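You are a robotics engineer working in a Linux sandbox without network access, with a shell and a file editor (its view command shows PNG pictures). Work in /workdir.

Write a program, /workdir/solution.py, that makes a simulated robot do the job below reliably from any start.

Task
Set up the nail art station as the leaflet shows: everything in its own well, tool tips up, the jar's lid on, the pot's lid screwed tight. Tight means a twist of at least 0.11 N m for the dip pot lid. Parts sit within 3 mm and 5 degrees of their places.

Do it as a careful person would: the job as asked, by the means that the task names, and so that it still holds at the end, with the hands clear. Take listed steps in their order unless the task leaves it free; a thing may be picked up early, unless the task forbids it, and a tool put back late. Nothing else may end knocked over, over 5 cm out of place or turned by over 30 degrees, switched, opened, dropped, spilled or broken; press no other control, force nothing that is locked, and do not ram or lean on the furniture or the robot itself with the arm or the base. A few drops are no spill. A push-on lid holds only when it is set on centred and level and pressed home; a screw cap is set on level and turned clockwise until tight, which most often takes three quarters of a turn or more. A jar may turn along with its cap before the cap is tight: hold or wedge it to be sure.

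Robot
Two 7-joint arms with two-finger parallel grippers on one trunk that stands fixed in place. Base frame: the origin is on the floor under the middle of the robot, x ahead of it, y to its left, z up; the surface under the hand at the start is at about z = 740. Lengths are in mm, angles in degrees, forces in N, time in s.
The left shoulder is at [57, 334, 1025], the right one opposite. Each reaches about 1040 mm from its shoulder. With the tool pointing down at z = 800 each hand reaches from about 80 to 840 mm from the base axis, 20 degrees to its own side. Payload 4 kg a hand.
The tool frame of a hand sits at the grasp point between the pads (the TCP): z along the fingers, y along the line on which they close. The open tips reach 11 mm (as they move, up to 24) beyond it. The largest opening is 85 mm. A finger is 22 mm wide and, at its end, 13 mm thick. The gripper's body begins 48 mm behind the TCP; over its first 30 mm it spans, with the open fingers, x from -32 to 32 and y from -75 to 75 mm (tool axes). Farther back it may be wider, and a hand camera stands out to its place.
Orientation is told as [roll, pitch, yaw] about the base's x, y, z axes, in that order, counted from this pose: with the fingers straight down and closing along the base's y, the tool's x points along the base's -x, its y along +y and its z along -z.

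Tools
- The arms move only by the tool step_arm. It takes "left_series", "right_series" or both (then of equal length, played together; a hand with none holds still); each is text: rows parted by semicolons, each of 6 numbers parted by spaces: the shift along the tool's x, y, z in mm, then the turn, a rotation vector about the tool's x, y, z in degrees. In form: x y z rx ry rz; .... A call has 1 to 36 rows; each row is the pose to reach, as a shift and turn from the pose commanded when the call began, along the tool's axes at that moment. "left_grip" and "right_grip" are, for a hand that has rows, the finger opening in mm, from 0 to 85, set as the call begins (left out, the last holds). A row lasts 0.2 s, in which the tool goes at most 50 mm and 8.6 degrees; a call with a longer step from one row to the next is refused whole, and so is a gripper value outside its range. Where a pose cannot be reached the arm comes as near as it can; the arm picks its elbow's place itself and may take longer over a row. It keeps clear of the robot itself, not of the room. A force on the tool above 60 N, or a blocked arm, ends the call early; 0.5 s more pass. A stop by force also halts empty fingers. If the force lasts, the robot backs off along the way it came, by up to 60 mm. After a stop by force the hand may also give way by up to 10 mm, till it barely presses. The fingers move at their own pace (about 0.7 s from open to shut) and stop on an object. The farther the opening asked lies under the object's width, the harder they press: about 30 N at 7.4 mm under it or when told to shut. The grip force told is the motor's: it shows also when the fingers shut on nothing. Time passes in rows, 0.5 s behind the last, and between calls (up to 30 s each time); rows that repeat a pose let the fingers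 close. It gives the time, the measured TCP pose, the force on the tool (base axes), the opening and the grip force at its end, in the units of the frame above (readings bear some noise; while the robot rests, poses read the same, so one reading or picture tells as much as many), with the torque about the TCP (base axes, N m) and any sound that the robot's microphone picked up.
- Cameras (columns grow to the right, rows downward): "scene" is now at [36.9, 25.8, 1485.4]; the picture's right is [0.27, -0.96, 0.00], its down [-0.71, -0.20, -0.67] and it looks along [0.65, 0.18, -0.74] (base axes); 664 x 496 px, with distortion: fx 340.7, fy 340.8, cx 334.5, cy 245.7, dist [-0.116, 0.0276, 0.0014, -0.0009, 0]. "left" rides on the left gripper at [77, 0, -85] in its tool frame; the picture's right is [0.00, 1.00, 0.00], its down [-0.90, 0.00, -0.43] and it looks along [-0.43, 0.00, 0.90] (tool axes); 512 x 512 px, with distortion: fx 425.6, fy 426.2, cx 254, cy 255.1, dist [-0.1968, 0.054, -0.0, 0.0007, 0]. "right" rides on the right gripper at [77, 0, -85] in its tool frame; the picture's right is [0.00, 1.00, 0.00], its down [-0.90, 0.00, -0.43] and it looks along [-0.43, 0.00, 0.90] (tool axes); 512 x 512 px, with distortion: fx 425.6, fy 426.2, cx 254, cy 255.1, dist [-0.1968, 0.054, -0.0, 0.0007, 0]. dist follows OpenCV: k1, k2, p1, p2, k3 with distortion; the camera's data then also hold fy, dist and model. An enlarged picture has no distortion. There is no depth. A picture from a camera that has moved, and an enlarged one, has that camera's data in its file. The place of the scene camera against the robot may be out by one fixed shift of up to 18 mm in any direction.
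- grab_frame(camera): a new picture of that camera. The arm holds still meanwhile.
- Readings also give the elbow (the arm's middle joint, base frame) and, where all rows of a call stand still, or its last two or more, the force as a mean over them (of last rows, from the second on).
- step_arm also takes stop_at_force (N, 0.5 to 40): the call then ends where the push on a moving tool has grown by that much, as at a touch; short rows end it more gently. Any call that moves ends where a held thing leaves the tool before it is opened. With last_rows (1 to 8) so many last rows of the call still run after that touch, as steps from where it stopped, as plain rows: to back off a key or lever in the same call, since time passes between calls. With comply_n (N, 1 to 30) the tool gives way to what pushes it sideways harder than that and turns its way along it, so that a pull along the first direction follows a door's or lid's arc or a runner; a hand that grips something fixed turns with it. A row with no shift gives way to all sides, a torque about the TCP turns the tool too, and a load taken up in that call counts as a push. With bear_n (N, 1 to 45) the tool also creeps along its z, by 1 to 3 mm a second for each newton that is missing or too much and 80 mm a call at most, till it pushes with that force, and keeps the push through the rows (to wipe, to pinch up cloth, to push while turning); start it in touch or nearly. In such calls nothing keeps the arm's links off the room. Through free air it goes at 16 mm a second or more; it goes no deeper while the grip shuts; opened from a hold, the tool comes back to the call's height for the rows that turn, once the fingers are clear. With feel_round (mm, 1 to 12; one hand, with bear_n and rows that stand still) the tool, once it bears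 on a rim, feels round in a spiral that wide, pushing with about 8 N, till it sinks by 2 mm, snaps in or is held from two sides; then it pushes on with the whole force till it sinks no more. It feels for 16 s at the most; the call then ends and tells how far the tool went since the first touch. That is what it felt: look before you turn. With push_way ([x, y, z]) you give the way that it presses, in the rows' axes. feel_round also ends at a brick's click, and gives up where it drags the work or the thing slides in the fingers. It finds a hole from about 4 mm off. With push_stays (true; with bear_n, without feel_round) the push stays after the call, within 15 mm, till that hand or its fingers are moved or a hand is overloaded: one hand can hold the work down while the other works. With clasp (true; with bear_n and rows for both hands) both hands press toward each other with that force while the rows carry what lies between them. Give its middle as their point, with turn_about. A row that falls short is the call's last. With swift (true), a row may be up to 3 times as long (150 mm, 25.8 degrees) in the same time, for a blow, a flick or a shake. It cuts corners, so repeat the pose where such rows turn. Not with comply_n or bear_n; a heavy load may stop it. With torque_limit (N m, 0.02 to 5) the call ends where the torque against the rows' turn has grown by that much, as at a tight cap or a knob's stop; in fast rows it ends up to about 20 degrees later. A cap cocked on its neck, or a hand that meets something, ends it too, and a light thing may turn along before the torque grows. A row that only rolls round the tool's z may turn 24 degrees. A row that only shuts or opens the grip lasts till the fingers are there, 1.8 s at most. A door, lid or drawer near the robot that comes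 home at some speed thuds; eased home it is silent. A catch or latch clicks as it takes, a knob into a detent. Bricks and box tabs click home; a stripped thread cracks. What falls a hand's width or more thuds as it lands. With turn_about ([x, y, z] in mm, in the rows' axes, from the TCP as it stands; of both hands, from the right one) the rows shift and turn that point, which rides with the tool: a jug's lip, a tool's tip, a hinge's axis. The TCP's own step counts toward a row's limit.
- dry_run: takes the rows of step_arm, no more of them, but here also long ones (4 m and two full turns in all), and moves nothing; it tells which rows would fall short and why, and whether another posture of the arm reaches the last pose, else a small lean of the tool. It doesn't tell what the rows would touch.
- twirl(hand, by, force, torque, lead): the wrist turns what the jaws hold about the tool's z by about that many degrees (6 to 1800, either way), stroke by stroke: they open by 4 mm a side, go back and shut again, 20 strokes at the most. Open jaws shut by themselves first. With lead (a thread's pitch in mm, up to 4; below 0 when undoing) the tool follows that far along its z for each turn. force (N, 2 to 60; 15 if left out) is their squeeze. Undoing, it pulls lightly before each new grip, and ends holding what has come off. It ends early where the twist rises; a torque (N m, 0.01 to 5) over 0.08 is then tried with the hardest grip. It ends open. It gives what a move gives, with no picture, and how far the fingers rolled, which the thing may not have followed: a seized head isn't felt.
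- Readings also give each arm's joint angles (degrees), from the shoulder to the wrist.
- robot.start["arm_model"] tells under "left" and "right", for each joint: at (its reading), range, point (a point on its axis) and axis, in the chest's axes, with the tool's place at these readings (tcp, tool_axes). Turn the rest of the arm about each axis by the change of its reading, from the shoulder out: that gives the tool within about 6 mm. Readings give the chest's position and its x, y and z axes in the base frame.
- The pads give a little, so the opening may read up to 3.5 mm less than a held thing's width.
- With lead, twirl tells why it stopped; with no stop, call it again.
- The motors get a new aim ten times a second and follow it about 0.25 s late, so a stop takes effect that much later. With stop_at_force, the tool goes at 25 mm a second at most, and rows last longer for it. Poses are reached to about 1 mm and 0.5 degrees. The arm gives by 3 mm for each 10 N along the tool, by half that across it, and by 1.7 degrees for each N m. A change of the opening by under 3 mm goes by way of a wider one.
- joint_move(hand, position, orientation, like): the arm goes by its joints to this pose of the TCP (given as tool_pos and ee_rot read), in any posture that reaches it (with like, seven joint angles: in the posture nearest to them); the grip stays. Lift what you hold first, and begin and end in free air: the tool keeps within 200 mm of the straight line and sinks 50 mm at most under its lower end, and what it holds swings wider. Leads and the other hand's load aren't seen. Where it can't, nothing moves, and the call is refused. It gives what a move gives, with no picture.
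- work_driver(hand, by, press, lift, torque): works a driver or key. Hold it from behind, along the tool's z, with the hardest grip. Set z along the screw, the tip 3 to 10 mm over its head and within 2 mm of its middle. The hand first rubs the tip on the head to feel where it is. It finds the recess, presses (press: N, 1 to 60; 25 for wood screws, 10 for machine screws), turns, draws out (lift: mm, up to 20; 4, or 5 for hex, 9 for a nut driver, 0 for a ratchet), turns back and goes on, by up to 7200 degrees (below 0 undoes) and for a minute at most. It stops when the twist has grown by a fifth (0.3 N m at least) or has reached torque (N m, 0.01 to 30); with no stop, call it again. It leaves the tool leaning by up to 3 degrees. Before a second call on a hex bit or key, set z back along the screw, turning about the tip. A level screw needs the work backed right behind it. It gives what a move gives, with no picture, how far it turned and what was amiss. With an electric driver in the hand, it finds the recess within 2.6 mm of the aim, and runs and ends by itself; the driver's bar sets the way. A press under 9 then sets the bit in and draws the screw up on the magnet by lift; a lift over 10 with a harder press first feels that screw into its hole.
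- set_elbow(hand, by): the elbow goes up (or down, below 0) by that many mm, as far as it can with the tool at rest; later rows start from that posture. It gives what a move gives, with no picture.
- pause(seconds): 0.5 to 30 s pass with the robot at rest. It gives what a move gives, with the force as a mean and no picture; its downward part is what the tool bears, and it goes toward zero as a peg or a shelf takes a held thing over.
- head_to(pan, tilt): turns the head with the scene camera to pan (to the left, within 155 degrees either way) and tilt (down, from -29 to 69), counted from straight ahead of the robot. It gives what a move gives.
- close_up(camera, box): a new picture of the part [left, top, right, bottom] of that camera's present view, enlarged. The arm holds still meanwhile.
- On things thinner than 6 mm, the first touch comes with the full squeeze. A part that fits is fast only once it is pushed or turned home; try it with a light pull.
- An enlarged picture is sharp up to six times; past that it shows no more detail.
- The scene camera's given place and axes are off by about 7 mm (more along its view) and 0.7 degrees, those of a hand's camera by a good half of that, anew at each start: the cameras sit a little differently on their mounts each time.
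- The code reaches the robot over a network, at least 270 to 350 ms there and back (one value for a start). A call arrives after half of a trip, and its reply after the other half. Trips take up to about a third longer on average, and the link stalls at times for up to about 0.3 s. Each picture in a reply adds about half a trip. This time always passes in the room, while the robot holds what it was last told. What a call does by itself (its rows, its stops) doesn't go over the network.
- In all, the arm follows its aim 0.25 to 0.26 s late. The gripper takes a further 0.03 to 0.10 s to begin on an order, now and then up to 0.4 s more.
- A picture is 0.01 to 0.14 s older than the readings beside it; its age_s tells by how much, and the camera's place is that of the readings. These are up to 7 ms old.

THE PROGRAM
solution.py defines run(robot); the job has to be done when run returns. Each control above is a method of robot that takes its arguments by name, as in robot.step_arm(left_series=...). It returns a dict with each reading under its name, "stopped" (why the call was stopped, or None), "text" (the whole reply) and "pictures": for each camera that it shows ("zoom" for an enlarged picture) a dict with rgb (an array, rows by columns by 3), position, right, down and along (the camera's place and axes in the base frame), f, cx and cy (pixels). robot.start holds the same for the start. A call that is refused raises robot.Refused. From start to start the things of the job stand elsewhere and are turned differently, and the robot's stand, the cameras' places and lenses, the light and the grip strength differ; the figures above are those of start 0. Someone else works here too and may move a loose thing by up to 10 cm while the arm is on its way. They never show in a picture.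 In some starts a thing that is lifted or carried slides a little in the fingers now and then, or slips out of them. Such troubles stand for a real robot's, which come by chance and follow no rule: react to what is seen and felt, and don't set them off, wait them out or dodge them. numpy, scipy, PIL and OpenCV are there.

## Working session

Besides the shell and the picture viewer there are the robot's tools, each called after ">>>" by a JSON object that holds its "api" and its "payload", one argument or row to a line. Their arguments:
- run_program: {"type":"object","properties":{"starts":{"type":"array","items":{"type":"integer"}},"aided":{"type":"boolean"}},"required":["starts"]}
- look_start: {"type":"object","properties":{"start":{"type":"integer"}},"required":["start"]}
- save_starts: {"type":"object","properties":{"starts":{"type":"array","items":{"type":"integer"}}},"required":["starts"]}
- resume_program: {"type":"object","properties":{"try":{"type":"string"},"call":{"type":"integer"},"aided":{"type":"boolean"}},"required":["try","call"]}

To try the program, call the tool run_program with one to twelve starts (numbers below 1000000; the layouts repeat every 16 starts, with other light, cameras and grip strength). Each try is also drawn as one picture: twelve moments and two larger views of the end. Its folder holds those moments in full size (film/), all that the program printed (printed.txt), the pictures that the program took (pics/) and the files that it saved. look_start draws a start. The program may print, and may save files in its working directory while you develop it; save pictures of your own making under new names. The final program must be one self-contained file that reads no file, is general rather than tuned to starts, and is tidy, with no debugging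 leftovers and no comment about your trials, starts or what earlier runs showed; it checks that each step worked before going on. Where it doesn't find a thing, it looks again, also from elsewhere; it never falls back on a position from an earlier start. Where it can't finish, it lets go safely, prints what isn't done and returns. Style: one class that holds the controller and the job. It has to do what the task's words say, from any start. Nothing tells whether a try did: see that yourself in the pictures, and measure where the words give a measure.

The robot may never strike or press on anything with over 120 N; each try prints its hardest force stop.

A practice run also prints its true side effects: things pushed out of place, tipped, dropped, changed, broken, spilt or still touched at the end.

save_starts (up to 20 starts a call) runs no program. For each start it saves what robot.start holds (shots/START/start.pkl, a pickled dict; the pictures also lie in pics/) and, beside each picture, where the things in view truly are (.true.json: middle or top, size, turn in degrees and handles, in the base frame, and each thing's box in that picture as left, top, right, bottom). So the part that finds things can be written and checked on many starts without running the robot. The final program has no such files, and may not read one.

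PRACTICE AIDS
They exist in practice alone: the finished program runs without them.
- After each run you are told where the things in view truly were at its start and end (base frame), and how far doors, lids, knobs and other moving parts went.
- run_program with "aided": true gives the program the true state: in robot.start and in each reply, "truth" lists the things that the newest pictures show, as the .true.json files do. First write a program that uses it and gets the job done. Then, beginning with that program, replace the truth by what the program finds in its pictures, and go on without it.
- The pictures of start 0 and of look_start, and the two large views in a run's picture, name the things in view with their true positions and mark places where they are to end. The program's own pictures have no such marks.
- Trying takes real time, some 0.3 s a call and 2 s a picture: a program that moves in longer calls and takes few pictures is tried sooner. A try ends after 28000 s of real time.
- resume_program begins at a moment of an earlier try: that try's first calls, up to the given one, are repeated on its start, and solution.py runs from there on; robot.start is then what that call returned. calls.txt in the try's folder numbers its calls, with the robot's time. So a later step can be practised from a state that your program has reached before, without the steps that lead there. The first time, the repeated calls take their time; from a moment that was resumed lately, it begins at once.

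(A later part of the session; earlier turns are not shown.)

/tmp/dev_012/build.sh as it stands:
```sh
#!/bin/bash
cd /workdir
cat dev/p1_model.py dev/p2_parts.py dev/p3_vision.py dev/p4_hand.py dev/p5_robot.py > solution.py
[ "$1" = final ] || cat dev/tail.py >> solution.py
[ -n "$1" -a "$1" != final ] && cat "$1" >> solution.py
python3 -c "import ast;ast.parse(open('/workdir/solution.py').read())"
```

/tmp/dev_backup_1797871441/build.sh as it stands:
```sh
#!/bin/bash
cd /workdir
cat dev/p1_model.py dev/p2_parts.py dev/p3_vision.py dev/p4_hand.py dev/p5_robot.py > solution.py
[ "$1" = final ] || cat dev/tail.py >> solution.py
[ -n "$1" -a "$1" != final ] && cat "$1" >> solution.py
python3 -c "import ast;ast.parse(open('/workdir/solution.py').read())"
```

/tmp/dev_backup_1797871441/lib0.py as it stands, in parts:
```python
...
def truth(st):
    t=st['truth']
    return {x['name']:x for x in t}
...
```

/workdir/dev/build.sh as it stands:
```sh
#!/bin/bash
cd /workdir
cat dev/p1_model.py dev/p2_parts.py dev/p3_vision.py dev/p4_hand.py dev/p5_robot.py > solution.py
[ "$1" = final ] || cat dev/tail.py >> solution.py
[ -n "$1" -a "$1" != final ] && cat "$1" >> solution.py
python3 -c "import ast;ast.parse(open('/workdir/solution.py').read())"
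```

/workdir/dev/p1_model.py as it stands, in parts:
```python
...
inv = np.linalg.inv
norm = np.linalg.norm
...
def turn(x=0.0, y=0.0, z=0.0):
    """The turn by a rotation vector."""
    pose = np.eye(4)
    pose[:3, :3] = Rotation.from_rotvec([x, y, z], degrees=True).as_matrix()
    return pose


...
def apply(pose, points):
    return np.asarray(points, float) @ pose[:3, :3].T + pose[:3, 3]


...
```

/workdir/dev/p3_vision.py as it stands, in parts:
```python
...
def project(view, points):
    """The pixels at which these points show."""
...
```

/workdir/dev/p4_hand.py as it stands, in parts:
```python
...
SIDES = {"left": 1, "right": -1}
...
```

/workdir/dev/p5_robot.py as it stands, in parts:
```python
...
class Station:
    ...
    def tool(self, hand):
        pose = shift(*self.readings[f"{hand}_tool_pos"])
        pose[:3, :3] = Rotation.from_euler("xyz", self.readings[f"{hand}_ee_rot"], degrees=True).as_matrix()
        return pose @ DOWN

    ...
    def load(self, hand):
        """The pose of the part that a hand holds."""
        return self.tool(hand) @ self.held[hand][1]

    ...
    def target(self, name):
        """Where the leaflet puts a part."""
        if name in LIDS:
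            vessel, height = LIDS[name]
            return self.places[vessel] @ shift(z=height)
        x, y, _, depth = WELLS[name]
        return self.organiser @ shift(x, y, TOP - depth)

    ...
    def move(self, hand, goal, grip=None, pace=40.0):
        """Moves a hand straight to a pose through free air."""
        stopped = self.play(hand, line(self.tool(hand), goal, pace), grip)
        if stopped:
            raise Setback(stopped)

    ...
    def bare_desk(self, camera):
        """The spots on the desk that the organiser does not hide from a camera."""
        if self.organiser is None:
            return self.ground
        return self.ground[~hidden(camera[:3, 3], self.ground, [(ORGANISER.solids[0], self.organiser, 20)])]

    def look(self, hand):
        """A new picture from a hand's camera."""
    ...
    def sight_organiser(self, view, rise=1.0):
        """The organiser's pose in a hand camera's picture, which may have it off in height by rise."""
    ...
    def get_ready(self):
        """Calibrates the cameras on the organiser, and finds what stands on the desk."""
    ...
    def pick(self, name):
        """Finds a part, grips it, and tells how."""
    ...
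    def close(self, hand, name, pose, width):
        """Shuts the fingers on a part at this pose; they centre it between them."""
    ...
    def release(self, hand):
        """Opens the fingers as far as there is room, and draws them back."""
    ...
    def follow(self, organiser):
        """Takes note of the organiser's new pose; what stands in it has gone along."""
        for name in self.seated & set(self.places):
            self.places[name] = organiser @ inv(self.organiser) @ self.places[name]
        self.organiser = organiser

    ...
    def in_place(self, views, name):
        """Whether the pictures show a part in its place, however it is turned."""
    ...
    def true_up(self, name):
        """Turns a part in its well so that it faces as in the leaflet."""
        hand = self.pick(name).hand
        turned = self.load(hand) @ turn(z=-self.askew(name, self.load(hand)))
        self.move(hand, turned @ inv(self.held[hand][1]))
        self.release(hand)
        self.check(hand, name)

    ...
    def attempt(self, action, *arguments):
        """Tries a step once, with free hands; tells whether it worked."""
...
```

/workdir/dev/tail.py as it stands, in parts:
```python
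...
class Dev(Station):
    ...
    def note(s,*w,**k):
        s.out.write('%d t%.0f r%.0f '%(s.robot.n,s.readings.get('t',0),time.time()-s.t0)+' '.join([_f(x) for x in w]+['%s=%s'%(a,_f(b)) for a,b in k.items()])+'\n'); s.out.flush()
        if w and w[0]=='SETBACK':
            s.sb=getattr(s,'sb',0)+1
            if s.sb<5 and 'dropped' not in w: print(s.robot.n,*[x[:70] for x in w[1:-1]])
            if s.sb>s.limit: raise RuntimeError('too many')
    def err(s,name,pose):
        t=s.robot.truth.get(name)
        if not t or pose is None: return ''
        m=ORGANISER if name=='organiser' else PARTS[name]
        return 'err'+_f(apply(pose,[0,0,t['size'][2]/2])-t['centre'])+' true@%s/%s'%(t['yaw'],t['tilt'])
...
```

```bash
cd /workdir; ls runs | tail -30; ls runs/020_start104 runs/020_start104/film; ls runs/020_start104/pics | wc -l; cat runs/020_start104/printed.txt; cat dev/tail.py; cat dev/exp1.py; cat dev/v.py; cat dev/t35.py
```

```text
018_start74
018_start75
018_start77
018_start78
018_start79
019_start80
019_start81
019_start82
019_start83
019_start84
019_start85
019_start86
019_start87
019_start88
019_start89
019_start90
019_start92
020_start100
020_start101
020_start102
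020_start104
020_start91
020_start93
020_start94
020_start95
020_start96
020_start97
020_start98
020_start99
021_start88
runs/020_start104:
calls.txt
film
film.png
pics
printed.txt
solution.py

runs/020_start104/film:
00_0s.png
01_33s.png
02_60s.png
03_121s.png
04_153s.png
05_197s.png
06_266s.png
07_382s.png
08_475s.png
09_586s.png
10_729s.png
11_891s.png
182
The station is set up.


# ---- development only
import time, pickle, traceback, os
NAMES={'wipes jar':'jar','dip pot':'pot','wipes jar lid':'jar lid','dip pot lid':'pot lid','mixing saucer':'saucer','cocoa polish bottle':'cocoa','jade polish bottle':'jade','ivory polish bottle':'ivory','amber polish bottle':'amber','flat brush':'flat brush','striping brush':'striping brush','marbling tool':'marbling tool','desk organiser':'organiser'}
def _f(v):
    if isinstance(v,np.ndarray) and v.shape==(4,4): return str(np.round(v[:3,3],1).tolist())+'@%.1f'%bearing(v[:,0] if v[2,2]>.7 else v[:,2])+('' if v[2,2]>.9999 else '/%.1f'%np.degrees(np.arccos(np.clip(v[2,2],-1,1))))
    if isinstance(v,np.ndarray): return str(np.round(v,1).tolist())
    if isinstance(v,(float,np.floating)): return '%.2f'%v
    return str(v)
class Spy:
    def __init__(s,robot): s._r=robot; s.start=robot.start; s.Refused=robot.Refused; s.n=0; s.truth={}; s.on=None
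    def __getattr__(s,k):
        f=getattr(s._r,k)
        def g(**a):
            s.n+=1; r=f(**a)
            for t in r.get('truth') or []:
                if t['name'] in NAMES: s.truth[NAMES[t['name']]]=t
            if s.on: s.on(k,a,r)
            return r
        return g
class Dev(Station):
    limit=8
    def __init__(s,robot):
        s.out=open('trace.txt','w'); s.t0=time.time(); s.snaps=[]
        super().__init__(Spy(robot)); s.robot.on=s.on; s.moves=[]
    def on(s,k,a,r):
        if k in('grab_frame','close_up'): return
        h=a.get('hand') or ('left' if 'left_series' in a else 'right')
        o={x:y for x,y in a.items() if 'series' not in x}
        n=len(a.get(h+'_series','').split(';'))
        s.moves.append((s.robot.n,k,h,a,{x:y for x,y in r.items() if x not in('truth','pictures')}))
        s.out.write('   . %d t%.0f %s %s n%d %s -> %s %s w%.1f F%s M%s j%s %s\n'%(s.robot.n,r.get('t',0),k[:4],h[0],n,o or '',r[h+'_tool_pos'],r[h+'_ee_rot'],r[h+'_width'],r[h+'_contact_force'],r[h+'_moment'],np.round(r[h+'_joint angles']).astype(int).tolist(),(r.get('stopped') or '')[:110]))
        if k=='twirl': s.note('twirl',r.get('fingers rolled'),r['stopped'])
        for x in r:
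            if 'sound' in x or 'heard' in x: s.note('SOUND',x,r[x])
    def note(s,*w,**k):
        s.out.write('%d t%.0f r%.0f '%(s.robot.n,s.readings.get('t',0),time.time()-s.t0)+' '.join([_f(x) for x in w]+['%s=%s'%(a,_f(b)) for a,b in k.items()])+'\n'); s.out.flush()
        if w and w[0]=='SETBACK':
            s.sb=getattr(s,'sb',0)+1
            if s.sb<5 and 'dropped' not in w: print(s.robot.n,*[x[:70] for x in w[1:-1]])
            if s.sb>s.limit: raise RuntimeError('too many')
    def err(s,name,pose):
        t=s.robot.truth.get(name)
        if not t or pose is None: return ''
        m=ORGANISER if name=='organiser' else PARTS[name]
        return 'err'+_f(apply(pose,[0,0,t['size'][2]/2])-t['centre'])+' true@%s/%s'%(t['yaw'],t['tilt'])
    def snap(s,views):
        s.snaps.append(dict(n=s.robot.n,views=[dict(pose=v.pose,blockers=[(b.corners,p,m) for b,p,m in v.blockers]) for v in views],state=pickle.dumps({k:v for k,v in vars(s).items() if k in('readings','mounts','scene_error','desk','organiser','leaflets','rest','ground','places','held','models','seated','mirages','last_seen')}),truth=dict(s.robot.truth)))
    def look(s,hand):
        v=super().look(hand); s.snap([v]); return v
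    def survey(s):
        v=super().survey(); s.snap(v); return v
    def calibrate(s,hand):
        super().calibrate(hand); s.note('mount',hand,vector_of(inv(MOUNT)@s.mounts[hand]),s.organiser,s.err('organiser',s.organiser))
    def find_leaflets(s,v):
        super().find_leaflets(v); s.note('leaflets',*s.leaflets)
    def find(s,views,name,*a,**k):
        f=super().find(views,name,*a,**k); s.note('find',name,f.score,f.support,f.pose,s.err(name,f.pose)); return f
    def search_round(s,name,spot):
        r=super().search_round(name,spot); p=s.places.get(name); s.note('round',name,spot,r,p,s.err(name,p) or [s.robot.truth.get(name,{}).get(k) for k in('centre','tilt')]); return r
    def attempt(s,action,*a):
        try:
            s.recover(); action(*a); return True
        except (Setback, ArithmeticError, LookupError, ValueError) as e:
            s.note('SETBACK',*a,str(e) if isinstance(e,Setback) else 'BUG '+repr(e),'@'+'<'.join(f.name for f in traceback.extract_tb(e.__traceback__)[:0:-1])); return False
    def lower(s,hand,*a):
        h=super().lower(hand,*a); s.note('lower',s.held[hand][0],h,(s.load(hand)-a[0])[:2,3]); return h
    def in_place(s,views,name):
        r=super().in_place(views,name); p=s.places[name]; s.note('in place',name,r,refine_level(views,s.models[name],p,s.blockers(name),reach=2).support,(p-s.target(name))[:2,3],s.askew(name,p),s.err(name,p)); return r
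    def close(s,hand,name,*a):
        super().close(hand,name,*a); s.note('closed',name,s.width(hand),s.err(name,s.load(hand)))
    def sight(s,views,name):
        d=super().sight(views,name); s.note('sight',name,d,s.places[name],s.err(name,s.places[name])); return d
    def sight_load(s,hand,view):
        a=s.held[hand][1]; r=super().sight_load(hand,view); n=s.held[hand][0]
        s.note('load',n,vector_of(s.held[hand][1])[:3]-a[:3,3],vector_of(s.held[hand][1]@inv(a))[3:],s.err(n,s.load(hand))); return r
    def choose(s,name):
        w=super().choose(name); s.note('choose',name,w.hand,attitude_of(s.places[name]@w.grasp),cost=w.cost,lean=w.lean,back=w.back,more=w.opening-w.width,direct=w.direct); return w
    def follow(s,o):
        s.note('organiser',vector_of(inv(s.organiser)@o)); super().follow(o)
def run(robot):
    d=Dev(robot)
    try: d.run()
    except Exception: print(traceback.format_exc()[-300:] if 'too many' not in traceback.format_exc() else 'too many')
    d.out.close(); pickle.dump(d.snaps,open('snaps.pkl','wb')); pickle.dump(d.moves,open('moves.pkl','wb'))

def run(robot):
    start=pickle.load(open('/workdir/shots/8/start.pkl','rb')); now=robot.start
    robot.start=start
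    d=Dev(robot)
    snap=[s for s in pickle.load(open('/workdir/runs/019_start88/snaps.pkl','rb')) if s['n']==272][0]
    vars(d).update(pickle.loads(snap['state'])); d.seated.add('flat brush')
    hand='left'; name='flat brush'; log=[]
    def zoom(tag):
        v=d.look(hand); d.in_place([v],name); p=d.places[name]
        c=project(v,apply(p,[0,0,125])); box=np.clip(np.r_[c-43,c+43],0,511).astype(int).tolist()
        r=d.robot.close_up(camera=hand,box=box); z=r['pictures']['zoom']
        log.append(dict(tag=tag,zoom=z,pose=v.pose,place=p,truth=d.robot.truth.get(name),org=d.organiser))
    try:
        for by in (0,-8,35):
            if by:
                hand=d.pick(name).hand
                d.move(hand,d.load(hand)@turn(z=by)@inv(d.held[hand][1])); d.release(hand); d.seated.add(name)
            zoom('lookout')
            tip=apply(d.target(name),[0,0,131])
            for az,h,out in((90,150,60),(180,150,0)):
                pose=d.vantage(hand,tip,az,h,out)
                if pose is not None: d.reach_out(hand,pose,85); zoom((az,out))
    except Exception: print(traceback.format_exc()[-600:])
    d.out.close(); pickle.dump(log,open('log.pkl','wb'))
import pickle,time,json,sys
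for f in ('p1_model','p2_parts','p3_vision','p4_hand','p5_robot'):
    exec(compile(open('/workdir/dev/%s.py'%f).read(),'/workdir/dev/%s.py'%f,'exec'))
NAMES={'wipes jar':'jar','dip pot':'pot','wipes jar lid':'jar lid','dip pot lid':'pot lid','mixing saucer':'saucer','cocoa polish bottle':'cocoa','jade polish bottle':'jade','ivory polish bottle':'ivory','amber polish bottle':'amber','flat brush':'flat brush','striping brush':'striping brush','marbling tool':'marbling tool','desk organiser':'organiser'}
def true_poses(truth):
    out={}
    for t in truth:
        n=NAMES.get(t['name'])
        if n is None: continue
        h=t['size'][2]
        if t['tilt']>80 and n in PARTS and n in TOOLS:
            out[n]=shift(*t['centre'])@turn(z=t['yaw']+90)@turn(y=90)@shift(z=-h/2)
        else: out[n]=shift(*t['centre'])@turn(z=t['yaw'])@shift(z=-h/2)
    return out
def draw(img,view,model,pose,col=(0,255,0),blockers=()):
    e=outline(view,model,pose,blockers)
    for p in project(view,apply(pose,e.points)):
        if 0<=p[0]<img.shape[1] and 0<=p[1]<img.shape[0]: img[int(round(min(p[1],img.shape[0]-1))),int(round(min(p[0],img.shape[1]-1)))]=col
def model_of(n): return ORGANISER if n=='organiser' else PARTS[n]
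def mock(s):
    return Station(SimpleNamespace(Refused=KeyError,start=pickle.load(open(f'/workdir/shots/{s%16}/start.pkl','rb'))))
def f_(v):
    return str(np.round(v[:3,3],1).tolist())+'@%.1f'%bearing(v[:,0] if v[2,2]>.7 else v[:,2])

from PIL import Image
import glob
def load_pic(path):
    j=json.load(open(path[:-4]+'.json')); j['rgb']=np.array(Image.open(path).convert('RGB')); return j
def snaps(run):
    all_=pickle.load(open(f'/workdir/runs/{run}/snaps.pkl','rb'))
    files=sorted((f for f in glob.glob(f'/workdir/runs/{run}/pics/*.png') if not f.split('/')[-1].startswith('000')),key=lambda f:int(f.split('/')[-1].split('_')[0]))
    k=len(files)-sum(len(s['views']) for s in all_)
    for s in all_:
        for v in s['views']: v['path']=files[k]; k+=1
    return all_
def restore(run,snap):
    st=mock(int(run.split('start')[1])); vars(st).update(pickle.loads(snap['state']))
    n=snap['n']; k=len(snap['views']); views=[]
    for i,v in enumerate(snap['views']):
        p=v['path']
        view=make_view(load_pic(p),v['pose'],st.bare_desk(v['pose'])); view.blockers=[(solid(None,c),q,m) for c,q,m in v['blockers']]; view.path=p; views.append(view)
    return st,views
import re,glob
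for d in sorted(glob.glob('/workdir/runs/01[45689]_*')):
    try: L=[l for l in open(d+'/trace.txt') if not l.startswith('   .')]
    except: continue
    o=[float(re.search(r'@(-?[\d.]+) err',l).group(1)) for l in L if ' mount right' in l]
    f=[l for l in L if 'in place flat brush True' in l]
    if not o or not f: continue
    t=float(re.search(r'true@(-?[\d.]+)',f[-1]).group(1))
    print('%s:%.1f%s'%(d.split('start')[1],(t-o[-1]+90)%180-90,'R'*(sum('closed flat' in l for l in L)-2)),end='  ')
```

View /workdir/runs/020_start104/film.png

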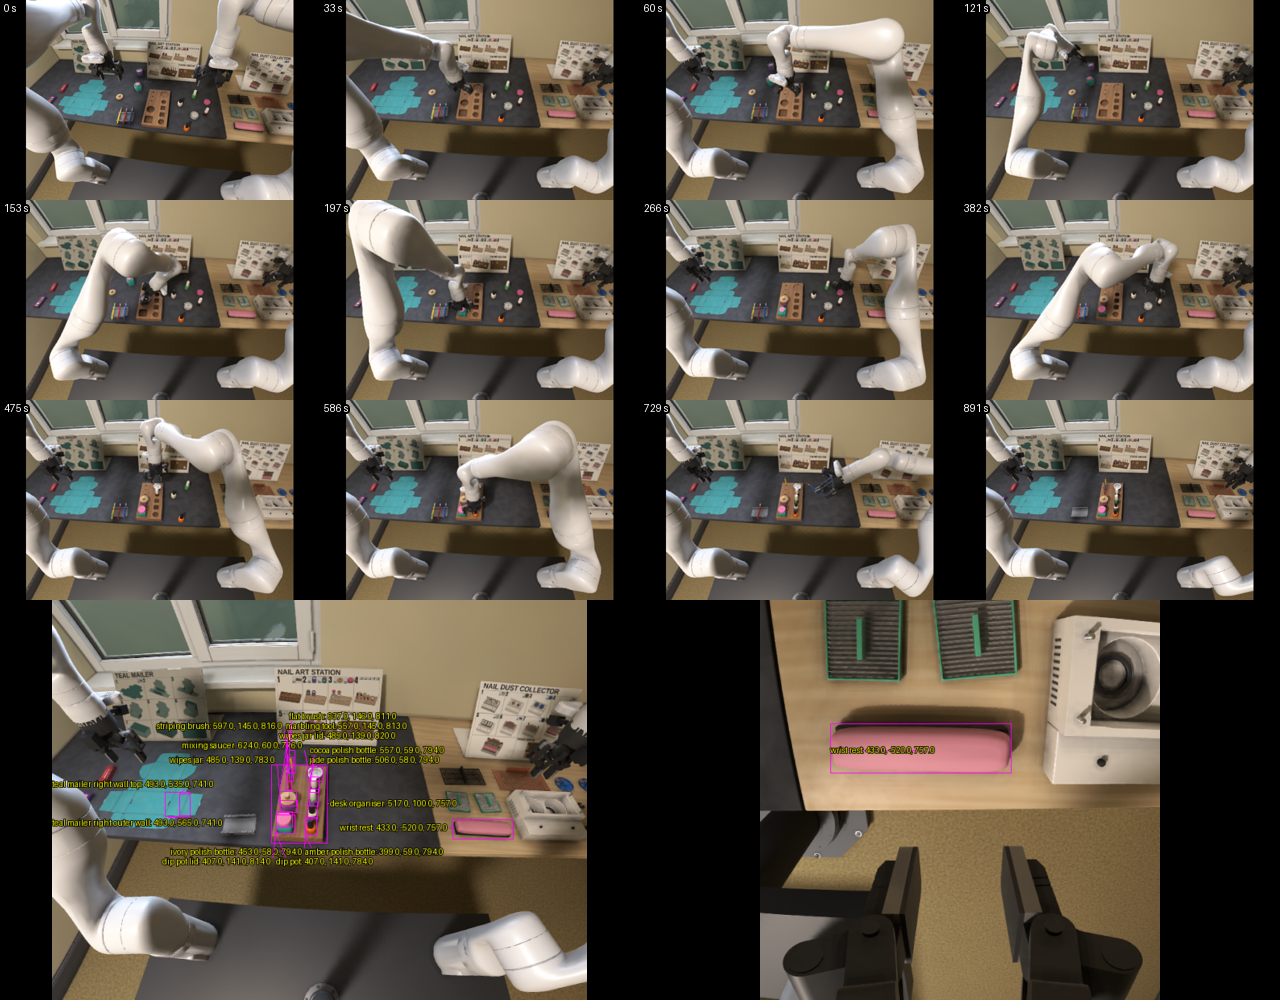

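```bash
cd /workdir/dev; python3 t35.py; echo; grep -n "flat" ../runs/019_start88/trace.txt | head -40
```

```text
16:-0.4  17:0.0  22:-0.1  27:-0.6  28:0.2  29:0.9  30:-0.8R  24:0.7R  31:-0.1  33:0.2  34:-0.4  35:0.7  36:-0.6  46:0.2R  37:0.1  39:0.4  44:0.1  45:-0.1  48:-0.5  56:-1.5R  62:-0.1R  9:-0.6  64:0.5  65:-0.9  66:-0.2  67:-0.1  68:-0.2  70:0.8  72:-0.4R  74:0.8  75:1.1  77:-0.7  78:-0.5  79:0.0  80:0.7  81:0.8  82:-0.1  83:-0.2  84:-0.4  85:-1.0  86:-0.2  87:0.3  88:2.9R  89:-0.1  90:0.6  92:0.2  
25:27 t79 r336 find flat brush 0.88 0.96 [359.4, 340.5, 757.9]@4.9/90.0 err[1.7, 1.1, -0.1] true@-85.0/90
286:228 t585 r1323 choose flat brush left [-175.1, 0.0, 0.0] cost=27.45 lean=-90 back=0.00 more=20 direct=False
289:231 t594 r1332 sight flat brush 2.26 [357.6, 339.2, 758.0]@5.6/90.0 err[-0.2, 0.5, 0.0] true@-85.0/90
290:231 t594 r1333 choose flat brush left [-174.4, 0.0, 0.0] cost=25.90 lean=-90 back=0.00 more=20 direct=False
293:234 t600 r1340 sight flat brush 0.41 [357.3, 338.9, 758.2]@5.7/90.0 err[-0.5, 0.4, 0.2] true@-85.0/90
296:237 t606 r1345 closed flat brush 7.70 err[-0.3, 0.1, 0.2] true@-85.0/90
298:239 t616 r1363 load flat brush [-0.1, -0.0, -0.5] [0.0, -0.1, -0.2] err[0.1, -0.1, 0.3] true@-150.0/90
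304:244 t624 r1371 choose flat brush right [120.0, -0.0, 0.2] cost=27.11 lean=-90 back=5.65 more=20 direct=True
307:247 t634 r1380 sight flat brush 0.94 [388.8, -6.7, 743.8]@-60.4/90.0 err[-0.8, 0.4, -0.2] true@-150.0/90
308:247 t634 r1380 choose flat brush right [119.6, -0.0, 0.2] cost=22.53 lean=-90 back=5.66 more=20 direct=True
311:250 t638 r1386 sight flat brush 0.78 [389.2, -6.9, 744.4]@-60.3/90.0 err[-0.3, 0.3, 0.4] true@-150.0/90
314:253 t644 r1392 closed flat brush 7.80 err[-0.4, 0.3, 0.4] true@-150.0/90
316:255 t651 r1403 load flat brush [-0.4, -0.3, -0.4] [0.0, -0.3, 0.2] err[0.2, -0.5, 0.1] true@2.0/45
321:259 t662 r1415 closed flat brush 8.10 err[0.0, -0.4, -0.5] true@2.0/45
327:265 t676 r1432 load flat brush [-0.5, -0.2, -0.9] [0.0, 0.1, 0.0] err[-0.7, -0.2, -0.2] true@3.0/0
333:269 t686 r1443 lower flat brush 0.09 [0.2, 0.2]
337:272 t689 r1449 in place flat brush True 0.85 [0.1, -0.3] -0.06 err[-1.2, 0.6, 0.9] true@3.0/0
421:340 t851 r1663 in place flat brush True 0.66 [1.3, -0.5] -0.06 err[1.7, 0.7, 0.9] true@3.0/0
```

```bash
cd /workdir/dev; cat > exp2.py <<'EOF'

def run(robot):
    d=Dev(robot); name='flat brush'; log=[]
    def zoom(hand,tag):
        v=d.look(hand); d.follow(d.sight_organiser(v)); ok=d.in_place([v],name); p=d.places[name]
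        c=project(v,apply(p,[0,0,126])); box=np.clip(np.r_[c-43,c+43],0,511).astype(int).tolist()
        r=d.robot.close_up(camera=hand,box=box); z=r['pictures']['zoom']
        log.append(dict(tag=tag,zoom=z,pose=v.pose,place=p,truth=d.robot.truth.get(name),org=d.organiser,ok=ok,ground=d.bare_desk(v.pose),level=v.level,tool=d.tool(hand)))
        d.note('zoom',tag,ok,p,d.err(name,p))
    try:
        d.get_ready()
        for _ in range(5):
            if name not in d.seated: d.attempt(d.put_away,name)
        hand=min(SIDES,key=lambda h:norm((d.tool(h)-d.target(name))[:3,3]))
        zoom(hand,0)
        rng=np.random.default_rng(int(abs(d.organiser[0,3])*1000))
        for by in (rng.uniform(-12,-4),rng.uniform(10,20),rng.uniform(20,70)*rng.choice([-1,1])):
            hand=d.pick(name).hand
            d.move(hand,d.load(hand)@turn(z=by)@inv(d.held[hand][1])); d.release(hand); d.seated.add(name)
            zoom(hand,round(by,1))
        d.true_up(name)
        hand=min(SIDES,key=lambda h:norm((d.tool(h)-d.target(name))[:3,3]))
        zoom(hand,'true')
    except Exception: print(traceback.format_exc()[-400:])
    d.out.close(); pickle.dump(log,open('log.pkl','wb'))
EOF
./build.sh dev/exp2.py
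```

```text
(no output)
```

>>> {"api": "run_program", "payload": {
  "starts": [104,88,14,1,2,3,5,7],
  "aided": true
}}

```text
start 104: the program ran to its end; ended at 323 s after 133 calls; force stops 0; side effects: none; picture: runs/022_start104/film.png
truly, at the start (base frame, mm): desk organiser middle [517.0, 100.0, 757.0], turned 0.0 degrees; amber polish bottle middle [383.0, -105.0, 778.0], turned 163.0 degrees; ivory polish bottle middle [567.0, -58.0, 778.0], turned 36.0 degrees; jade polish bottle middle [652.0, -161.0, 778.0], turned -123.0 degrees; cocoa polish bottle middle [505.0, -233.0, 778.0], turned 92.0 degrees; mixing saucer middle [486.0, -158.0, 749.0], turned 24.0 degrees; dip pot middle [682.0, 277.0, 772.0], turned 38.0 degrees; wipes jar middle [852.0, 305.0, 769.0], turned 9.0 degrees; wipes jar lid middle [582.0, 403.0, 755.0], turned 10.0 degrees; marbling tool middle [429.0, 305.0, 758.0], turned -85.0 degrees; striping brush middle [436.0, 266.0, 758.0], turned -85.0 degrees; flat brush middle [423.0, 345.0, 758.0], turned -85.0 degrees; dip pot lid middle [612.0, -258.0, 747.0], turned 119.0 degrees; brush rest middle [417.0, 304.0, 749.0], turned -85.0 degrees; teal mailer right inner wall middle [493.0, 504.0, 741.0], turned to -0.0 degrees (shut 90.0, open 0.0); teal mailer right wall top middle [493.0, 535.0, 741.0], turned to -0.0 degrees (shut 90.0, open 0.0)
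truly, at the end (base frame, mm): desk organiser middle [517.0, 100.0, 757.0], turned 0.0 degrees; amber polish bottle middle [383.0, -105.0, 778.0], turned 163.0 degrees; ivory polish bottle middle [567.0, -58.0, 778.0], turned 36.0 degrees; jade polish bottle middle [652.0, -161.0, 778.0], turned -123.0 degrees; cocoa polish bottle middle [505.0, -233.0, 778.0], turned 92.0 degrees; mixing saucer middle [486.0, -158.0, 749.0], turned 24.0 degrees; dip pot middle [682.0, 277.0, 772.0], turned 38.0 degrees; wipes jar middle [852.0, 305.0, 769.0], turned 9.0 degrees; wipes jar lid middle [582.0, 403.0, 755.0], turned 10.0 degrees; marbling tool middle [429.0, 305.0, 758.0], turned -85.0 degrees; striping brush middle [436.0, 266.0, 758.0], turned -85.0 degrees; flat brush middle [637.0, 145.0, 811.0], turned 1.0 degrees; dip pot lid middle [612.0, -258.0, 747.0], turned 119.0 degrees; wrist rest middle [433.0, -520.0, 757.0], turned -92.0 degrees; pleated filter middle [548.0, -580.0, 750.0], turned -85.0 degrees; pleated filter middle [548.0, -465.0, 750.0], turned -94.0 degrees
truly, parts that move: teal mailer right inner wall turns from 90 (shut) to 0 (open) degrees: -0 at the start, -0 to -0 on the way, -0 at the end; teal mailer right wall top turns from 90 (shut) to 0 (open) degrees: -0 at the start, -0 to -0 on the way, -0 at the end; teal mailer right outer wall turns from 90 (shut) to 0 (open) degrees: -0 at the start, -0 to -0 on the way, -0 at the end; teal mailer right front ear turns from 90 (shut) to 0 (open) degrees: -0 at the start, -0 to -0 on the way, -0 at the end

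start 88: the program ran to its end; ended at 328 s after 133 calls; force stops 0; side effects: none; picture: runs/022_start88/film.png
truly, at the start (base frame, mm): desk organiser middle [517.0, 100.0, 757.0], turned 0.0 degrees; amber polish bottle middle [383.0, -105.0, 778.0], turned 163.0 degrees; ivory polish bottle middle [567.0, -58.0, 778.0], turned 36.0 degrees; jade polish bottle middle [652.0, -161.0, 778.0], turned -123.0 degrees; cocoa polish bottle middle [505.0, -233.0, 778.0], turned 92.0 degrees; mixing saucer middle [486.0, -158.0, 749.0], turned 24.0 degrees; dip pot middle [682.0, 277.0, 772.0], turned 38.0 degrees; wipes jar middle [852.0, 305.0, 769.0], turned 9.0 degrees; wipes jar lid middle [582.0, 403.0, 755.0], turned 10.0 degrees; marbling tool middle [429.0, 305.0, 758.0], turned -85.0 degrees; striping brush middle [436.0, 266.0, 758.0], turned -85.0 degrees; flat brush middle [423.0, 345.0, 758.0], turned -85.0 degrees; dip pot lid middle [612.0, -258.0, 747.0], turned 119.0 degrees; brush rest middle [417.0, 304.0, 749.0], turned -85.0 degrees; teal mailer right inner wall middle [493.0, 504.0, 741.0], turned to -0.0 degrees (shut 90.0, open 0.0); teal mailer right wall top middle [493.0, 535.0, 741.0], turned to -0.0 degrees (shut 90.0, open 0.0)
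truly, at the end (base frame, mm): desk organiser middle [517.0, 100.0, 757.0], turned 0.0 degrees; amber polish bottle middle [383.0, -105.0, 778.0], turned 163.0 degrees; ivory polish bottle middle [567.0, -58.0, 778.0], turned 36.0 degrees; jade polish bottle middle [652.0, -161.0, 778.0], turned -123.0 degrees; cocoa polish bottle middle [505.0, -233.0, 778.0], turned 92.0 degrees; mixing saucer middle [486.0, -158.0, 749.0], turned 24.0 degrees; dip pot middle [682.0, 277.0, 772.0], turned 38.0 degrees; wipes jar middle [852.0, 305.0, 769.0], turned 9.0 degrees; wipes jar lid middle [582.0, 403.0, 755.0], turned 10.0 degrees; marbling tool middle [429.0, 305.0, 758.0], turned -85.0 degrees; striping brush middle [436.0, 266.0, 758.0], turned -85.0 degrees; flat brush middle [637.0, 145.0, 811.0], turned -2.0 degrees; dip pot lid middle [612.0, -258.0, 747.0], turned 119.0 degrees; wrist rest middle [433.0, -520.0, 757.0], turned -92.0 degrees; pleated filter middle [548.0, -580.0, 750.0], turned -85.0 degrees; pleated filter middle [548.0, -465.0, 750.0], turned -94.0 degrees
truly, parts that move: teal mailer right inner wall turns from 90 (shut) to 0 (open) degrees: -0 at the start, -0 to -0 on the way, -0 at the end; teal mailer right wall top turns from 90 (shut) to 0 (open) degrees: -0 at the start, -0 to -0 on the way, -0 at the end; teal mailer right outer wall turns from 90 (shut) to 0 (open) degrees: -0 at the start, -0 to -0 on the way, -0 at the end; teal mailer right front ear turns from 90 (shut) to 0 (open) degrees: -0 at the start, -0 to -0 on the way, -0 at the end

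start 14: the program ran to its end; ended at 281 s after 137 calls; force stops 0; side effects: none; picture: runs/022_start14/film.png
truly, at the start (base frame, mm): desk organiser middle [598.0, 140.0, 757.0], turned -90.0 degrees; amber polish bottle middle [465.0, 43.0, 778.0], turned 136.0 degrees; ivory polish bottle middle [592.0, -137.0, 778.0], turned 168.0 degrees; jade polish bottle middle [600.0, -72.0, 778.0], turned -99.0 degrees; cocoa polish bottle middle [717.0, 119.0, 778.0], turned -94.0 degrees; mixing saucer middle [670.0, -68.0, 749.0], turned 28.0 degrees; dip pot middle [780.0, 201.0, 772.0], turned 153.0 degrees; wipes jar middle [673.0, 522.0, 769.0], turned 157.0 degrees; wipes jar lid middle [783.0, 329.0, 755.0], turned 115.0 degrees; marbling tool middle [546.0, 414.0, 758.0], turned -88.0 degrees; striping brush middle [551.0, 374.0, 758.0], turned -88.0 degrees; flat brush middle [544.0, 454.0, 758.0], turned -88.0 degrees; dip pot lid middle [672.0, -179.0, 747.0], turned 120.0 degrees; brush rest middle [534.0, 414.0, 749.0], turned -88.0 degrees; dust collector case middle [583.0, -670.0, 780.0], turned -90.0 degrees; wrist rest middle [533.0, -420.0, 757.0], turned -92.0 degrees
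truly, at the end (base frame, mm): desk organiser middle [598.0, 140.0, 757.0], turned -90.0 degrees; amber polish bottle middle [465.0, 43.0, 778.0], turned 136.0 degrees; ivory polish bottle middle [592.0, -137.0, 778.0], turned 168.0 degrees; jade polish bottle middle [600.0, -72.0, 778.0], turned -99.0 degrees; cocoa polish bottle middle [717.0, 119.0, 778.0], turned -94.0 degrees; mixing saucer middle [670.0, -68.0, 749.0], turned 28.0 degrees; dip pot middle [780.0, 201.0, 772.0], turned 153.0 degrees; wipes jar middle [673.0, 522.0, 769.0], turned 157.0 degrees; wipes jar lid middle [783.0, 329.0, 755.0], turned 115.0 degrees; marbling tool middle [546.0, 414.0, 758.0], turned -88.0 degrees; striping brush middle [551.0, 374.0, 758.0], turned -88.0 degrees; flat brush middle [670.0, 361.0, 744.0], turned -91.0 degrees; dip pot lid middle [672.0, -179.0, 747.0], turned 120.0 degrees; brush rest middle [534.0, 414.0, 749.0], turned -88.0 degrees; dust collector case middle [583.0, -670.0, 780.0], turned -90.0 degrees; wrist rest middle [533.0, -420.0, 757.0], turned -92.0 degrees
truly, parts that move: teal mailer right front ear turns from 90 (shut) to 0 (open) degrees: -0 at the start, -0 to -0 on the way, -0 at the end; teal mailer right inner wall turns from 90 (shut) to 0 (open) degrees: -0 at the start, -0 to -0 on the way, -0 at the end; teal mailer right wall top turns from 90 (shut) to 0 (open) degrees: -0 at the start, -0 to -0 on the way, -0 at the end
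    zoom(hand,round(by,1))
    ~~~~^^^^^^^^^^^^^^^^^^
  File "solution.py", line 1949, in zoom
    v=d.look(hand); d.follow(d.sight_organiser(v)); ok=d.in_place([v],name); p=d.places[name]
                             ~~~~~~~~~~~~~~~~~^^^
  File "solution.py", line 1235, in sight_organiser
    raise Setback("the organiser is not where it was")
<run_path>.Setback: the organiser is not where it was

start 1: the program ran to its end; ended at 289 s after 123 calls; force stops 0; side effects: none; picture: runs/022_start1/film.png
truly, at the start (base frame, mm): desk organiser middle [459.0, 51.0, 757.0], turned -85.0 degrees; amber polish bottle middle [448.0, -176.0, 778.0], turned -53.0 degrees; ivory polish bottle middle [623.0, -73.0, 778.0], turned 147.0 degrees; jade polish bottle middle [334.0, -141.0, 778.0], turned -125.0 degrees; cocoa polish bottle middle [631.0, -165.0, 778.0], turned 76.0 degrees; mixing saucer middle [582.0, -281.0, 749.0], turned 25.0 degrees; dip pot middle [626.0, 231.0, 772.0], turned 42.0 degrees; wipes jar middle [347.0, 449.0, 769.0], turned -177.0 degrees; wipes jar lid middle [559.0, 383.0, 755.0], turned 81.0 degrees; marbling tool middle [442.0, 321.0, 758.0], turned -74.0 degrees; striping brush middle [456.0, 283.0, 758.0], turned -74.0 degrees; flat brush middle [429.0, 359.0, 758.0], turned -74.0 degrees; dip pot lid middle [378.0, -253.0, 747.0], turned 118.0 degrees; brush rest middle [430.0, 318.0, 749.0], turned -74.0 degrees; teal mailer right inner wall middle [443.0, 505.0, 741.0], turned to -0.0 degrees (shut 90.0, open 0.0); station leaflet middle [847.0, 157.0, 873.0], turned -84.0 degrees
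truly, at the end (base frame, mm): desk organiser middle [459.0, 51.0, 757.0], turned -85.0 degrees; amber polish bottle middle [448.0, -176.0, 778.0], turned -53.0 degrees; ivory polish bottle middle [623.0, -73.0, 778.0], turned 147.0 degrees; jade polish bottle middle [334.0, -141.0, 778.0], turned -125.0 degrees; cocoa polish bottle middle [631.0, -165.0, 778.0], turned 76.0 degrees; mixing saucer middle [582.0, -281.0, 749.0], turned 25.0 degrees; dip pot middle [626.0, 231.0, 772.0], turned 42.0 degrees; wipes jar middle [347.0, 449.0, 769.0], turned -177.0 degrees; wipes jar lid middle [559.0, 383.0, 755.0], turned 81.0 degrees; marbling tool middle [442.0, 321.0, 758.0], turned -74.0 degrees; striping brush middle [456.0, 283.0, 758.0], turned -74.0 degrees; flat brush middle [514.0, -64.0, 811.0], turned -86.0 degrees; dip pot lid middle [378.0, -253.0, 747.0], turned 118.0 degrees; teal mailer right outer wall middle [443.0, 565.0, 741.0], turned to -0.0 degrees (shut 90.0, open 0.0); teal mailer right wall top middle [443.0, 535.0, 741.0], turned to -0.0 degrees (shut 90.0, open 0.0); teal mailer right inner wall middle [443.0, 505.0, 741.0], turned to -0.0 degrees (shut 90.0, open 0.0)
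truly, parts that move: teal mailer right inner wall turns from 90 (shut) to 0 (open) degrees: -0 at the start, -0 to -0 on the way, -0 at the end; teal mailer right outer wall turns from 90 (shut) to 0 (open) degrees: -0 at the start, -0 to -0 on the way, -0 at the end; teal mailer right wall top turns from 90 (shut) to 0 (open) degrees: -0 at the start, -0 to -0 on the way, -0 at the end

start 2: the program ran to its end; ended at 274 s after 114 calls; force stops 0; side effects: none; picture: runs/022_start2/film.png
truly, at the start (base frame, mm): desk organiser middle [504.0, 8.0, 757.0], turned -91.0 degrees; amber polish bottle middle [755.0, -181.0, 778.0], turned -176.0 degrees; ivory polish bottle middle [531.0, -251.0, 778.0], turned -155.0 degrees; jade polish bottle middle [716.0, -257.0, 778.0], turned 152.0 degrees; cocoa polish bottle middle [528.0, -191.0, 778.0], turned -170.0 degrees; mixing saucer middle [708.0, -59.0, 749.0], turned -42.0 degrees; dip pot middle [654.0, 153.0, 772.0], turned -94.0 degrees; wipes jar middle [676.0, 407.0, 769.0], turned -99.0 degrees; wipes jar lid middle [511.0, 414.0, 755.0], turned 14.0 degrees; marbling tool middle [582.0, 293.0, 758.0], turned -57.0 degrees; striping brush middle [607.0, 261.0, 758.0], turned -57.0 degrees; flat brush middle [559.0, 326.0, 758.0], turned -57.0 degrees; dip pot lid middle [452.0, -235.0, 747.0], turned 98.0 degrees; brush rest middle [572.0, 286.0, 749.0], turned -57.0 degrees; pleated filter middle [598.0, -465.0, 750.0], turned -94.0 degrees; wrist rest middle [483.0, -520.0, 757.0], turned -92.0 degrees
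truly, at the end (base frame, mm): desk organiser middle [504.0, 8.0, 757.0], turned -91.0 degrees; ivory polish bottle middle [531.0, -251.0, 778.0], turned -155.0 degrees; jade polish bottle middle [716.0, -257.0, 778.0], turned 152.0 degrees; cocoa polish bottle middle [528.0, -191.0, 778.0], turned -170.0 degrees; mixing saucer middle [708.0, -59.0, 749.0], turned -42.0 degrees; dip pot middle [654.0, 153.0, 772.0], turned -94.0 degrees; wipes jar middle [676.0, 407.0, 769.0], turned -99.0 degrees; wipes jar lid middle [511.0, 414.0, 755.0], turned 14.0 degrees; marbling tool middle [582.0, 293.0, 758.0], turned -57.0 degrees; striping brush middle [607.0, 261.0, 758.0], turned -57.0 degrees; flat brush middle [547.0, -112.0, 811.0], turned -97.0 degrees; dip pot lid middle [452.0, -235.0, 747.0], turned 98.0 degrees; teal mailer right front ear middle [465.0, 574.0, 741.0], turned to -0.0 degrees (shut 90.0, open 0.0); teal mailer right outer wall middle [543.0, 565.0, 741.0], turned to -0.0 degrees (shut 90.0, open 0.0); teal mailer right wall top middle [543.0, 535.0, 741.0], turned to -0.0 degrees (shut 90.0, open 0.0); teal mailer right inner wall middle [543.0, 504.0, 741.0], turned to -0.0 degrees (shut 90.0, open 0.0)
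truly, parts that move: teal mailer right front ear turns from 90 (shut) to 0 (open) degrees: -0 at the start, -0 to -0 on the way, -0 at the end; teal mailer right outer wall turns from 90 (shut) to 0 (open) degrees: -0 at the start, -0 to -0 on the way, -0 at the end; teal mailer right wall top turns from 90 (shut) to 0 (open) degrees: -0 at the start, -0 to -0 on the way, -0 at the end; teal mailer right inner wall turns from 90 (shut) to 0 (open) degrees: -0 at the start, -0 to -0 on the way, -0 at the end

start 3: the program ran to its end; ended at 285 s after 123 calls; force stops 0; side effects: none; picture: runs/022_start3/film.png
truly, at the start (base frame, mm): desk organiser middle [394.0, -4.0, 757.0], turned -95.0 degrees; amber polish bottle middle [377.0, -233.0, 778.0], turned -26.0 degrees; ivory polish bottle middle [632.0, -244.0, 778.0], turned 57.0 degrees; jade polish bottle middle [304.0, -255.0, 778.0], turned -116.0 degrees; cocoa polish bottle middle [452.0, -204.0, 778.0], turned -144.0 degrees; mixing saucer middle [528.0, -270.0, 749.0], turned 107.0 degrees; dip pot middle [547.0, 21.0, 772.0], turned 134.0 degrees; wipes jar middle [592.0, 351.0, 769.0], turned -135.0 degrees; wipes jar lid middle [575.0, 196.0, 755.0], turned -127.0 degrees; marbling tool middle [405.0, 296.0, 758.0], turned -58.0 degrees; striping brush middle [429.0, 264.0, 758.0], turned -58.0 degrees; flat brush middle [382.0, 329.0, 758.0], turned -58.0 degrees; dip pot lid middle [707.0, -293.0, 747.0], turned 179.0 degrees; brush rest middle [395.0, 289.0, 749.0], turned -58.0 degrees; station leaflet middle [766.0, 69.0, 873.0], turned -92.0 degrees; pleated filter middle [448.0, -515.0, 750.0], turned -94.0 degrees
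truly, at the end (base frame, mm): desk organiser middle [394.0, -4.0, 757.0], turned -95.0 degrees; amber polish bottle middle [377.0, -233.0, 778.0], turned -26.0 degrees; ivory polish bottle middle [632.0, -244.0, 778.0], turned 57.0 degrees; jade polish bottle middle [304.0, -255.0, 778.0], turned -116.0 degrees; cocoa polish bottle middle [452.0, -204.0, 778.0], turned -144.0 degrees; mixing saucer middle [528.0, -270.0, 749.0], turned 107.0 degrees; dip pot middle [547.0, 21.0, 772.0], turned 134.0 degrees; wipes jar middle [592.0, 351.0, 769.0], turned -135.0 degrees; wipes jar lid middle [575.0, 196.0, 755.0], turned -127.0 degrees; marbling tool middle [405.0, 296.0, 758.0], turned -58.0 degrees; striping brush middle [429.0, 264.0, 758.0], turned -58.0 degrees; flat brush middle [429.0, -127.0, 811.0], turned -95.0 degrees; dip pot lid middle [707.0, -293.0, 747.0], turned 179.0 degrees; teal mailer right back ear middle [471.0, 524.0, 741.0], turned to 0.0 degrees (shut 90.0, open 0.0); teal mailer back wall middle [473.0, 630.0, 741.0], turned to -0.0 degrees (shut 90.0, open 0.0); teal mailer right outer wall middle [393.0, 515.0, 741.0], turned to -0.0 degrees (shut 90.0, open 0.0)
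truly, parts that move: teal mailer right back ear turns from 90 (shut) to 0 (open) degrees: 0 at the start, 0 to 0 on the way, 0 at the end; teal mailer back wall turns from 90 (shut) to 0 (open) degrees: -0 at the start, -0 to -0 on the way, -0 at the end; teal mailer right outer wall turns from 90 (shut) to 0 (open) degrees: -0 at the start, -0 to -0 on the way, -0 at the end; teal mailer right inner wall turns from 90 (shut) to 0 (open) degrees: -0 at the start, -0 to -0 on the way, -0 at the end; teal mailer right wall top turns from 90 (shut) to 0 (open) degrees: -0 at the start, -0 to -0 on the way, -0 at the end

start 5: the program ran to its end; ended at 282 s after 114 calls; force stops 0; side effects: none; picture: runs/022_start5/film.png
truly, at the start (base frame, mm): desk organiser middle [382.0, -7.0, 757.0], turned -82.0 degrees; amber polish bottle middle [372.0, -246.0, 778.0], turned 5.0 degrees; ivory polish bottle middle [459.0, -223.0, 778.0], turned -91.0 degrees; jade polish bottle middle [383.0, -309.0, 778.0], turned 145.0 degrees; cocoa polish bottle middle [551.0, -95.0, 778.0], turned 157.0 degrees; mixing saucer middle [535.0, -171.0, 749.0], turned 105.0 degrees; dip pot middle [355.0, 418.0, 772.0], turned -51.0 degrees; wipes jar middle [525.0, 417.0, 769.0], turned 57.0 degrees; wipes jar lid middle [716.0, 223.0, 755.0], turned 53.0 degrees; marbling tool middle [452.0, 284.0, 758.0], turned -121.0 degrees; striping brush middle [434.0, 249.0, 758.0], turned -121.0 degrees; flat brush middle [471.0, 320.0, 758.0], turned -121.0 degrees; dip pot lid middle [555.0, 39.0, 747.0], turned -154.0 degrees; brush rest middle [442.0, 291.0, 749.0], turned -121.0 degrees; teal mailer right inner wall middle [393.0, 505.0, 741.0], turned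 to -0.0 degrees (shut 90.0, open 0.0); teal mailer right wall top middle [393.0, 535.0, 741.0], turned to -0.0 degrees (shut 90.0, open 0.0)
truly, at the end (base frame, mm): desk organiser middle [382.0, -7.0, 757.0], turned -82.0 degrees; amber polish bottle middle [372.0, -246.0, 778.0], turned 5.0 degrees; ivory polish bottle middle [459.0, -223.0, 778.0], turned -91.0 degrees; jade polish bottle middle [383.0, -309.0, 778.0], turned 145.0 degrees; cocoa polish bottle middle [551.0, -95.0, 778.0], turned 157.0 degrees; mixing saucer middle [535.0, -171.0, 749.0], turned 105.0 degrees; dip pot middle [355.0, 418.0, 772.0], turned -51.0 degrees; wipes jar middle [525.0, 417.0, 769.0], turned 57.0 degrees; wipes jar lid middle [716.0, 223.0, 755.0], turned 53.0 degrees; marbling tool middle [452.0, 284.0, 758.0], turned -121.0 degrees; striping brush middle [434.0, 248.0, 758.0], turned -121.0 degrees; flat brush middle [443.0, -119.0, 811.0], turned -84.0 degrees; dip pot lid middle [555.0, 39.0, 747.0], turned -154.0 degrees; teal mailer right back ear middle [471.0, 574.0, 741.0], turned to 0.0 degrees (shut 90.0, open 0.0); teal mailer right outer wall middle [393.0, 565.0, 741.0], turned to -0.0 degrees (shut 90.0, open 0.0); teal mailer right wall top middle [393.0, 535.0, 741.0], turned to -0.0 degrees (shut 90.0, open 0.0)
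truly, parts that move: teal mailer right inner wall turns from 90 (shut) to 0 (open) degrees: -0 at the start, -0 to -0 on the way, -0 at the end; teal mailer right wall top turns from 90 (shut) to 0 (open) degrees: -0 at the start, -0 to -0 on the way, -0 at the end; teal mailer right back ear turns from 90 (shut) to 0 (open) degrees: 0 at the start, 0 to 0 on the way, 0 at the end; teal mailer right outer wall turns from 90 (shut) to 0 (open) degrees: -0 at the start, -0 to -0 on the way, -0 at the end

start 7: the program ran to its end; ended at 276 s after 111 calls; force stops 0; side effects: none; picture: runs/022_start7/film.png
truly, at the start (base frame, mm): desk organiser middle [439.0, 12.0, 757.0], turned -92.0 degrees; amber polish bottle middle [450.0, -282.0, 778.0], turned 170.0 degrees; ivory polish bottle middle [453.0, -194.0, 778.0], turned 138.0 degrees; jade polish bottle middle [335.0, -182.0, 778.0], turned 85.0 degrees; cocoa polish bottle middle [649.0, -160.0, 778.0], turned 26.0 degrees; mixing saucer middle [597.0, -16.0, 749.0], turned -110.0 degrees; dip pot middle [628.0, 311.0, 772.0], turned 13.0 degrees; wipes jar middle [585.0, 438.0, 769.0], turned 137.0 degrees; wipes jar lid middle [330.0, 241.0, 755.0], turned -110.0 degrees; marbling tool middle [494.0, 270.0, 758.0], turned -64.0 degrees; striping brush middle [514.0, 236.0, 758.0], turned -64.0 degrees; flat brush middle [475.0, 306.0, 758.0], turned -64.0 degrees; dip pot lid middle [350.0, -257.0, 747.0], turned -97.0 degrees; brush rest middle [483.0, 265.0, 749.0], turned -64.0 degrees; pleated filter middle [498.0, -465.0, 750.0], turned -94.0 degrees; teal mailer right inner wall middle [443.0, 505.0, 741.0], turned to -0.0 degrees (shut 90.0, open 0.0)
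truly, at the end (base frame, mm): desk organiser middle [439.0, 12.0, 757.0], turned -92.0 degrees; amber polish bottle middle [450.0, -282.0, 778.0], turned 170.0 degrees; ivory polish bottle middle [453.0, -194.0, 778.0], turned 138.0 degrees; jade polish bottle middle [335.0, -182.0, 778.0], turned 85.0 degrees; cocoa polish bottle middle [649.0, -160.0, 778.0], turned 26.0 degrees; mixing saucer middle [597.0, -16.0, 749.0], turned -110.0 degrees; dip pot middle [628.0, 311.0, 772.0], turned 13.0 degrees; wipes jar middle [585.0, 438.0, 769.0], turned 137.0 degrees; wipes jar lid middle [330.0, 241.0, 755.0], turned -110.0 degrees; marbling tool middle [494.0, 270.0, 758.0], turned -64.0 degrees; striping brush middle [514.0, 236.0, 758.0], turned -64.0 degrees; flat brush middle [479.0, -110.0, 811.0], turned -92.0 degrees; dip pot lid middle [350.0, -257.0, 747.0], turned -97.0 degrees; teal mailer right outer wall middle [443.0, 565.0, 741.0], turned to -0.0 degrees (shut 90.0, open 0.0); teal mailer right wall top middle [443.0, 535.0, 741.0], turned to -0.0 degrees (shut 90.0, open 0.0); teal mailer right inner wall middle [443.0, 505.0, 741.0], turned to -0.0 degrees (shut 90.0, open 0.0)
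truly, parts that move: teal mailer right inner wall turns from 90 (shut) to 0 (open) degrees: -0 at the start, -0 to -0 on the way, -0 at the end; teal mailer right outer wall turns from 90 (shut) to 0 (open) degrees: -0 at the start, -0 to -0 on the way, -0 at the end; teal mailer right wall top turns from 90 (shut) to 0 (open) degrees: -0 at the start, -0 to -0 on the way, -0 at the end
```

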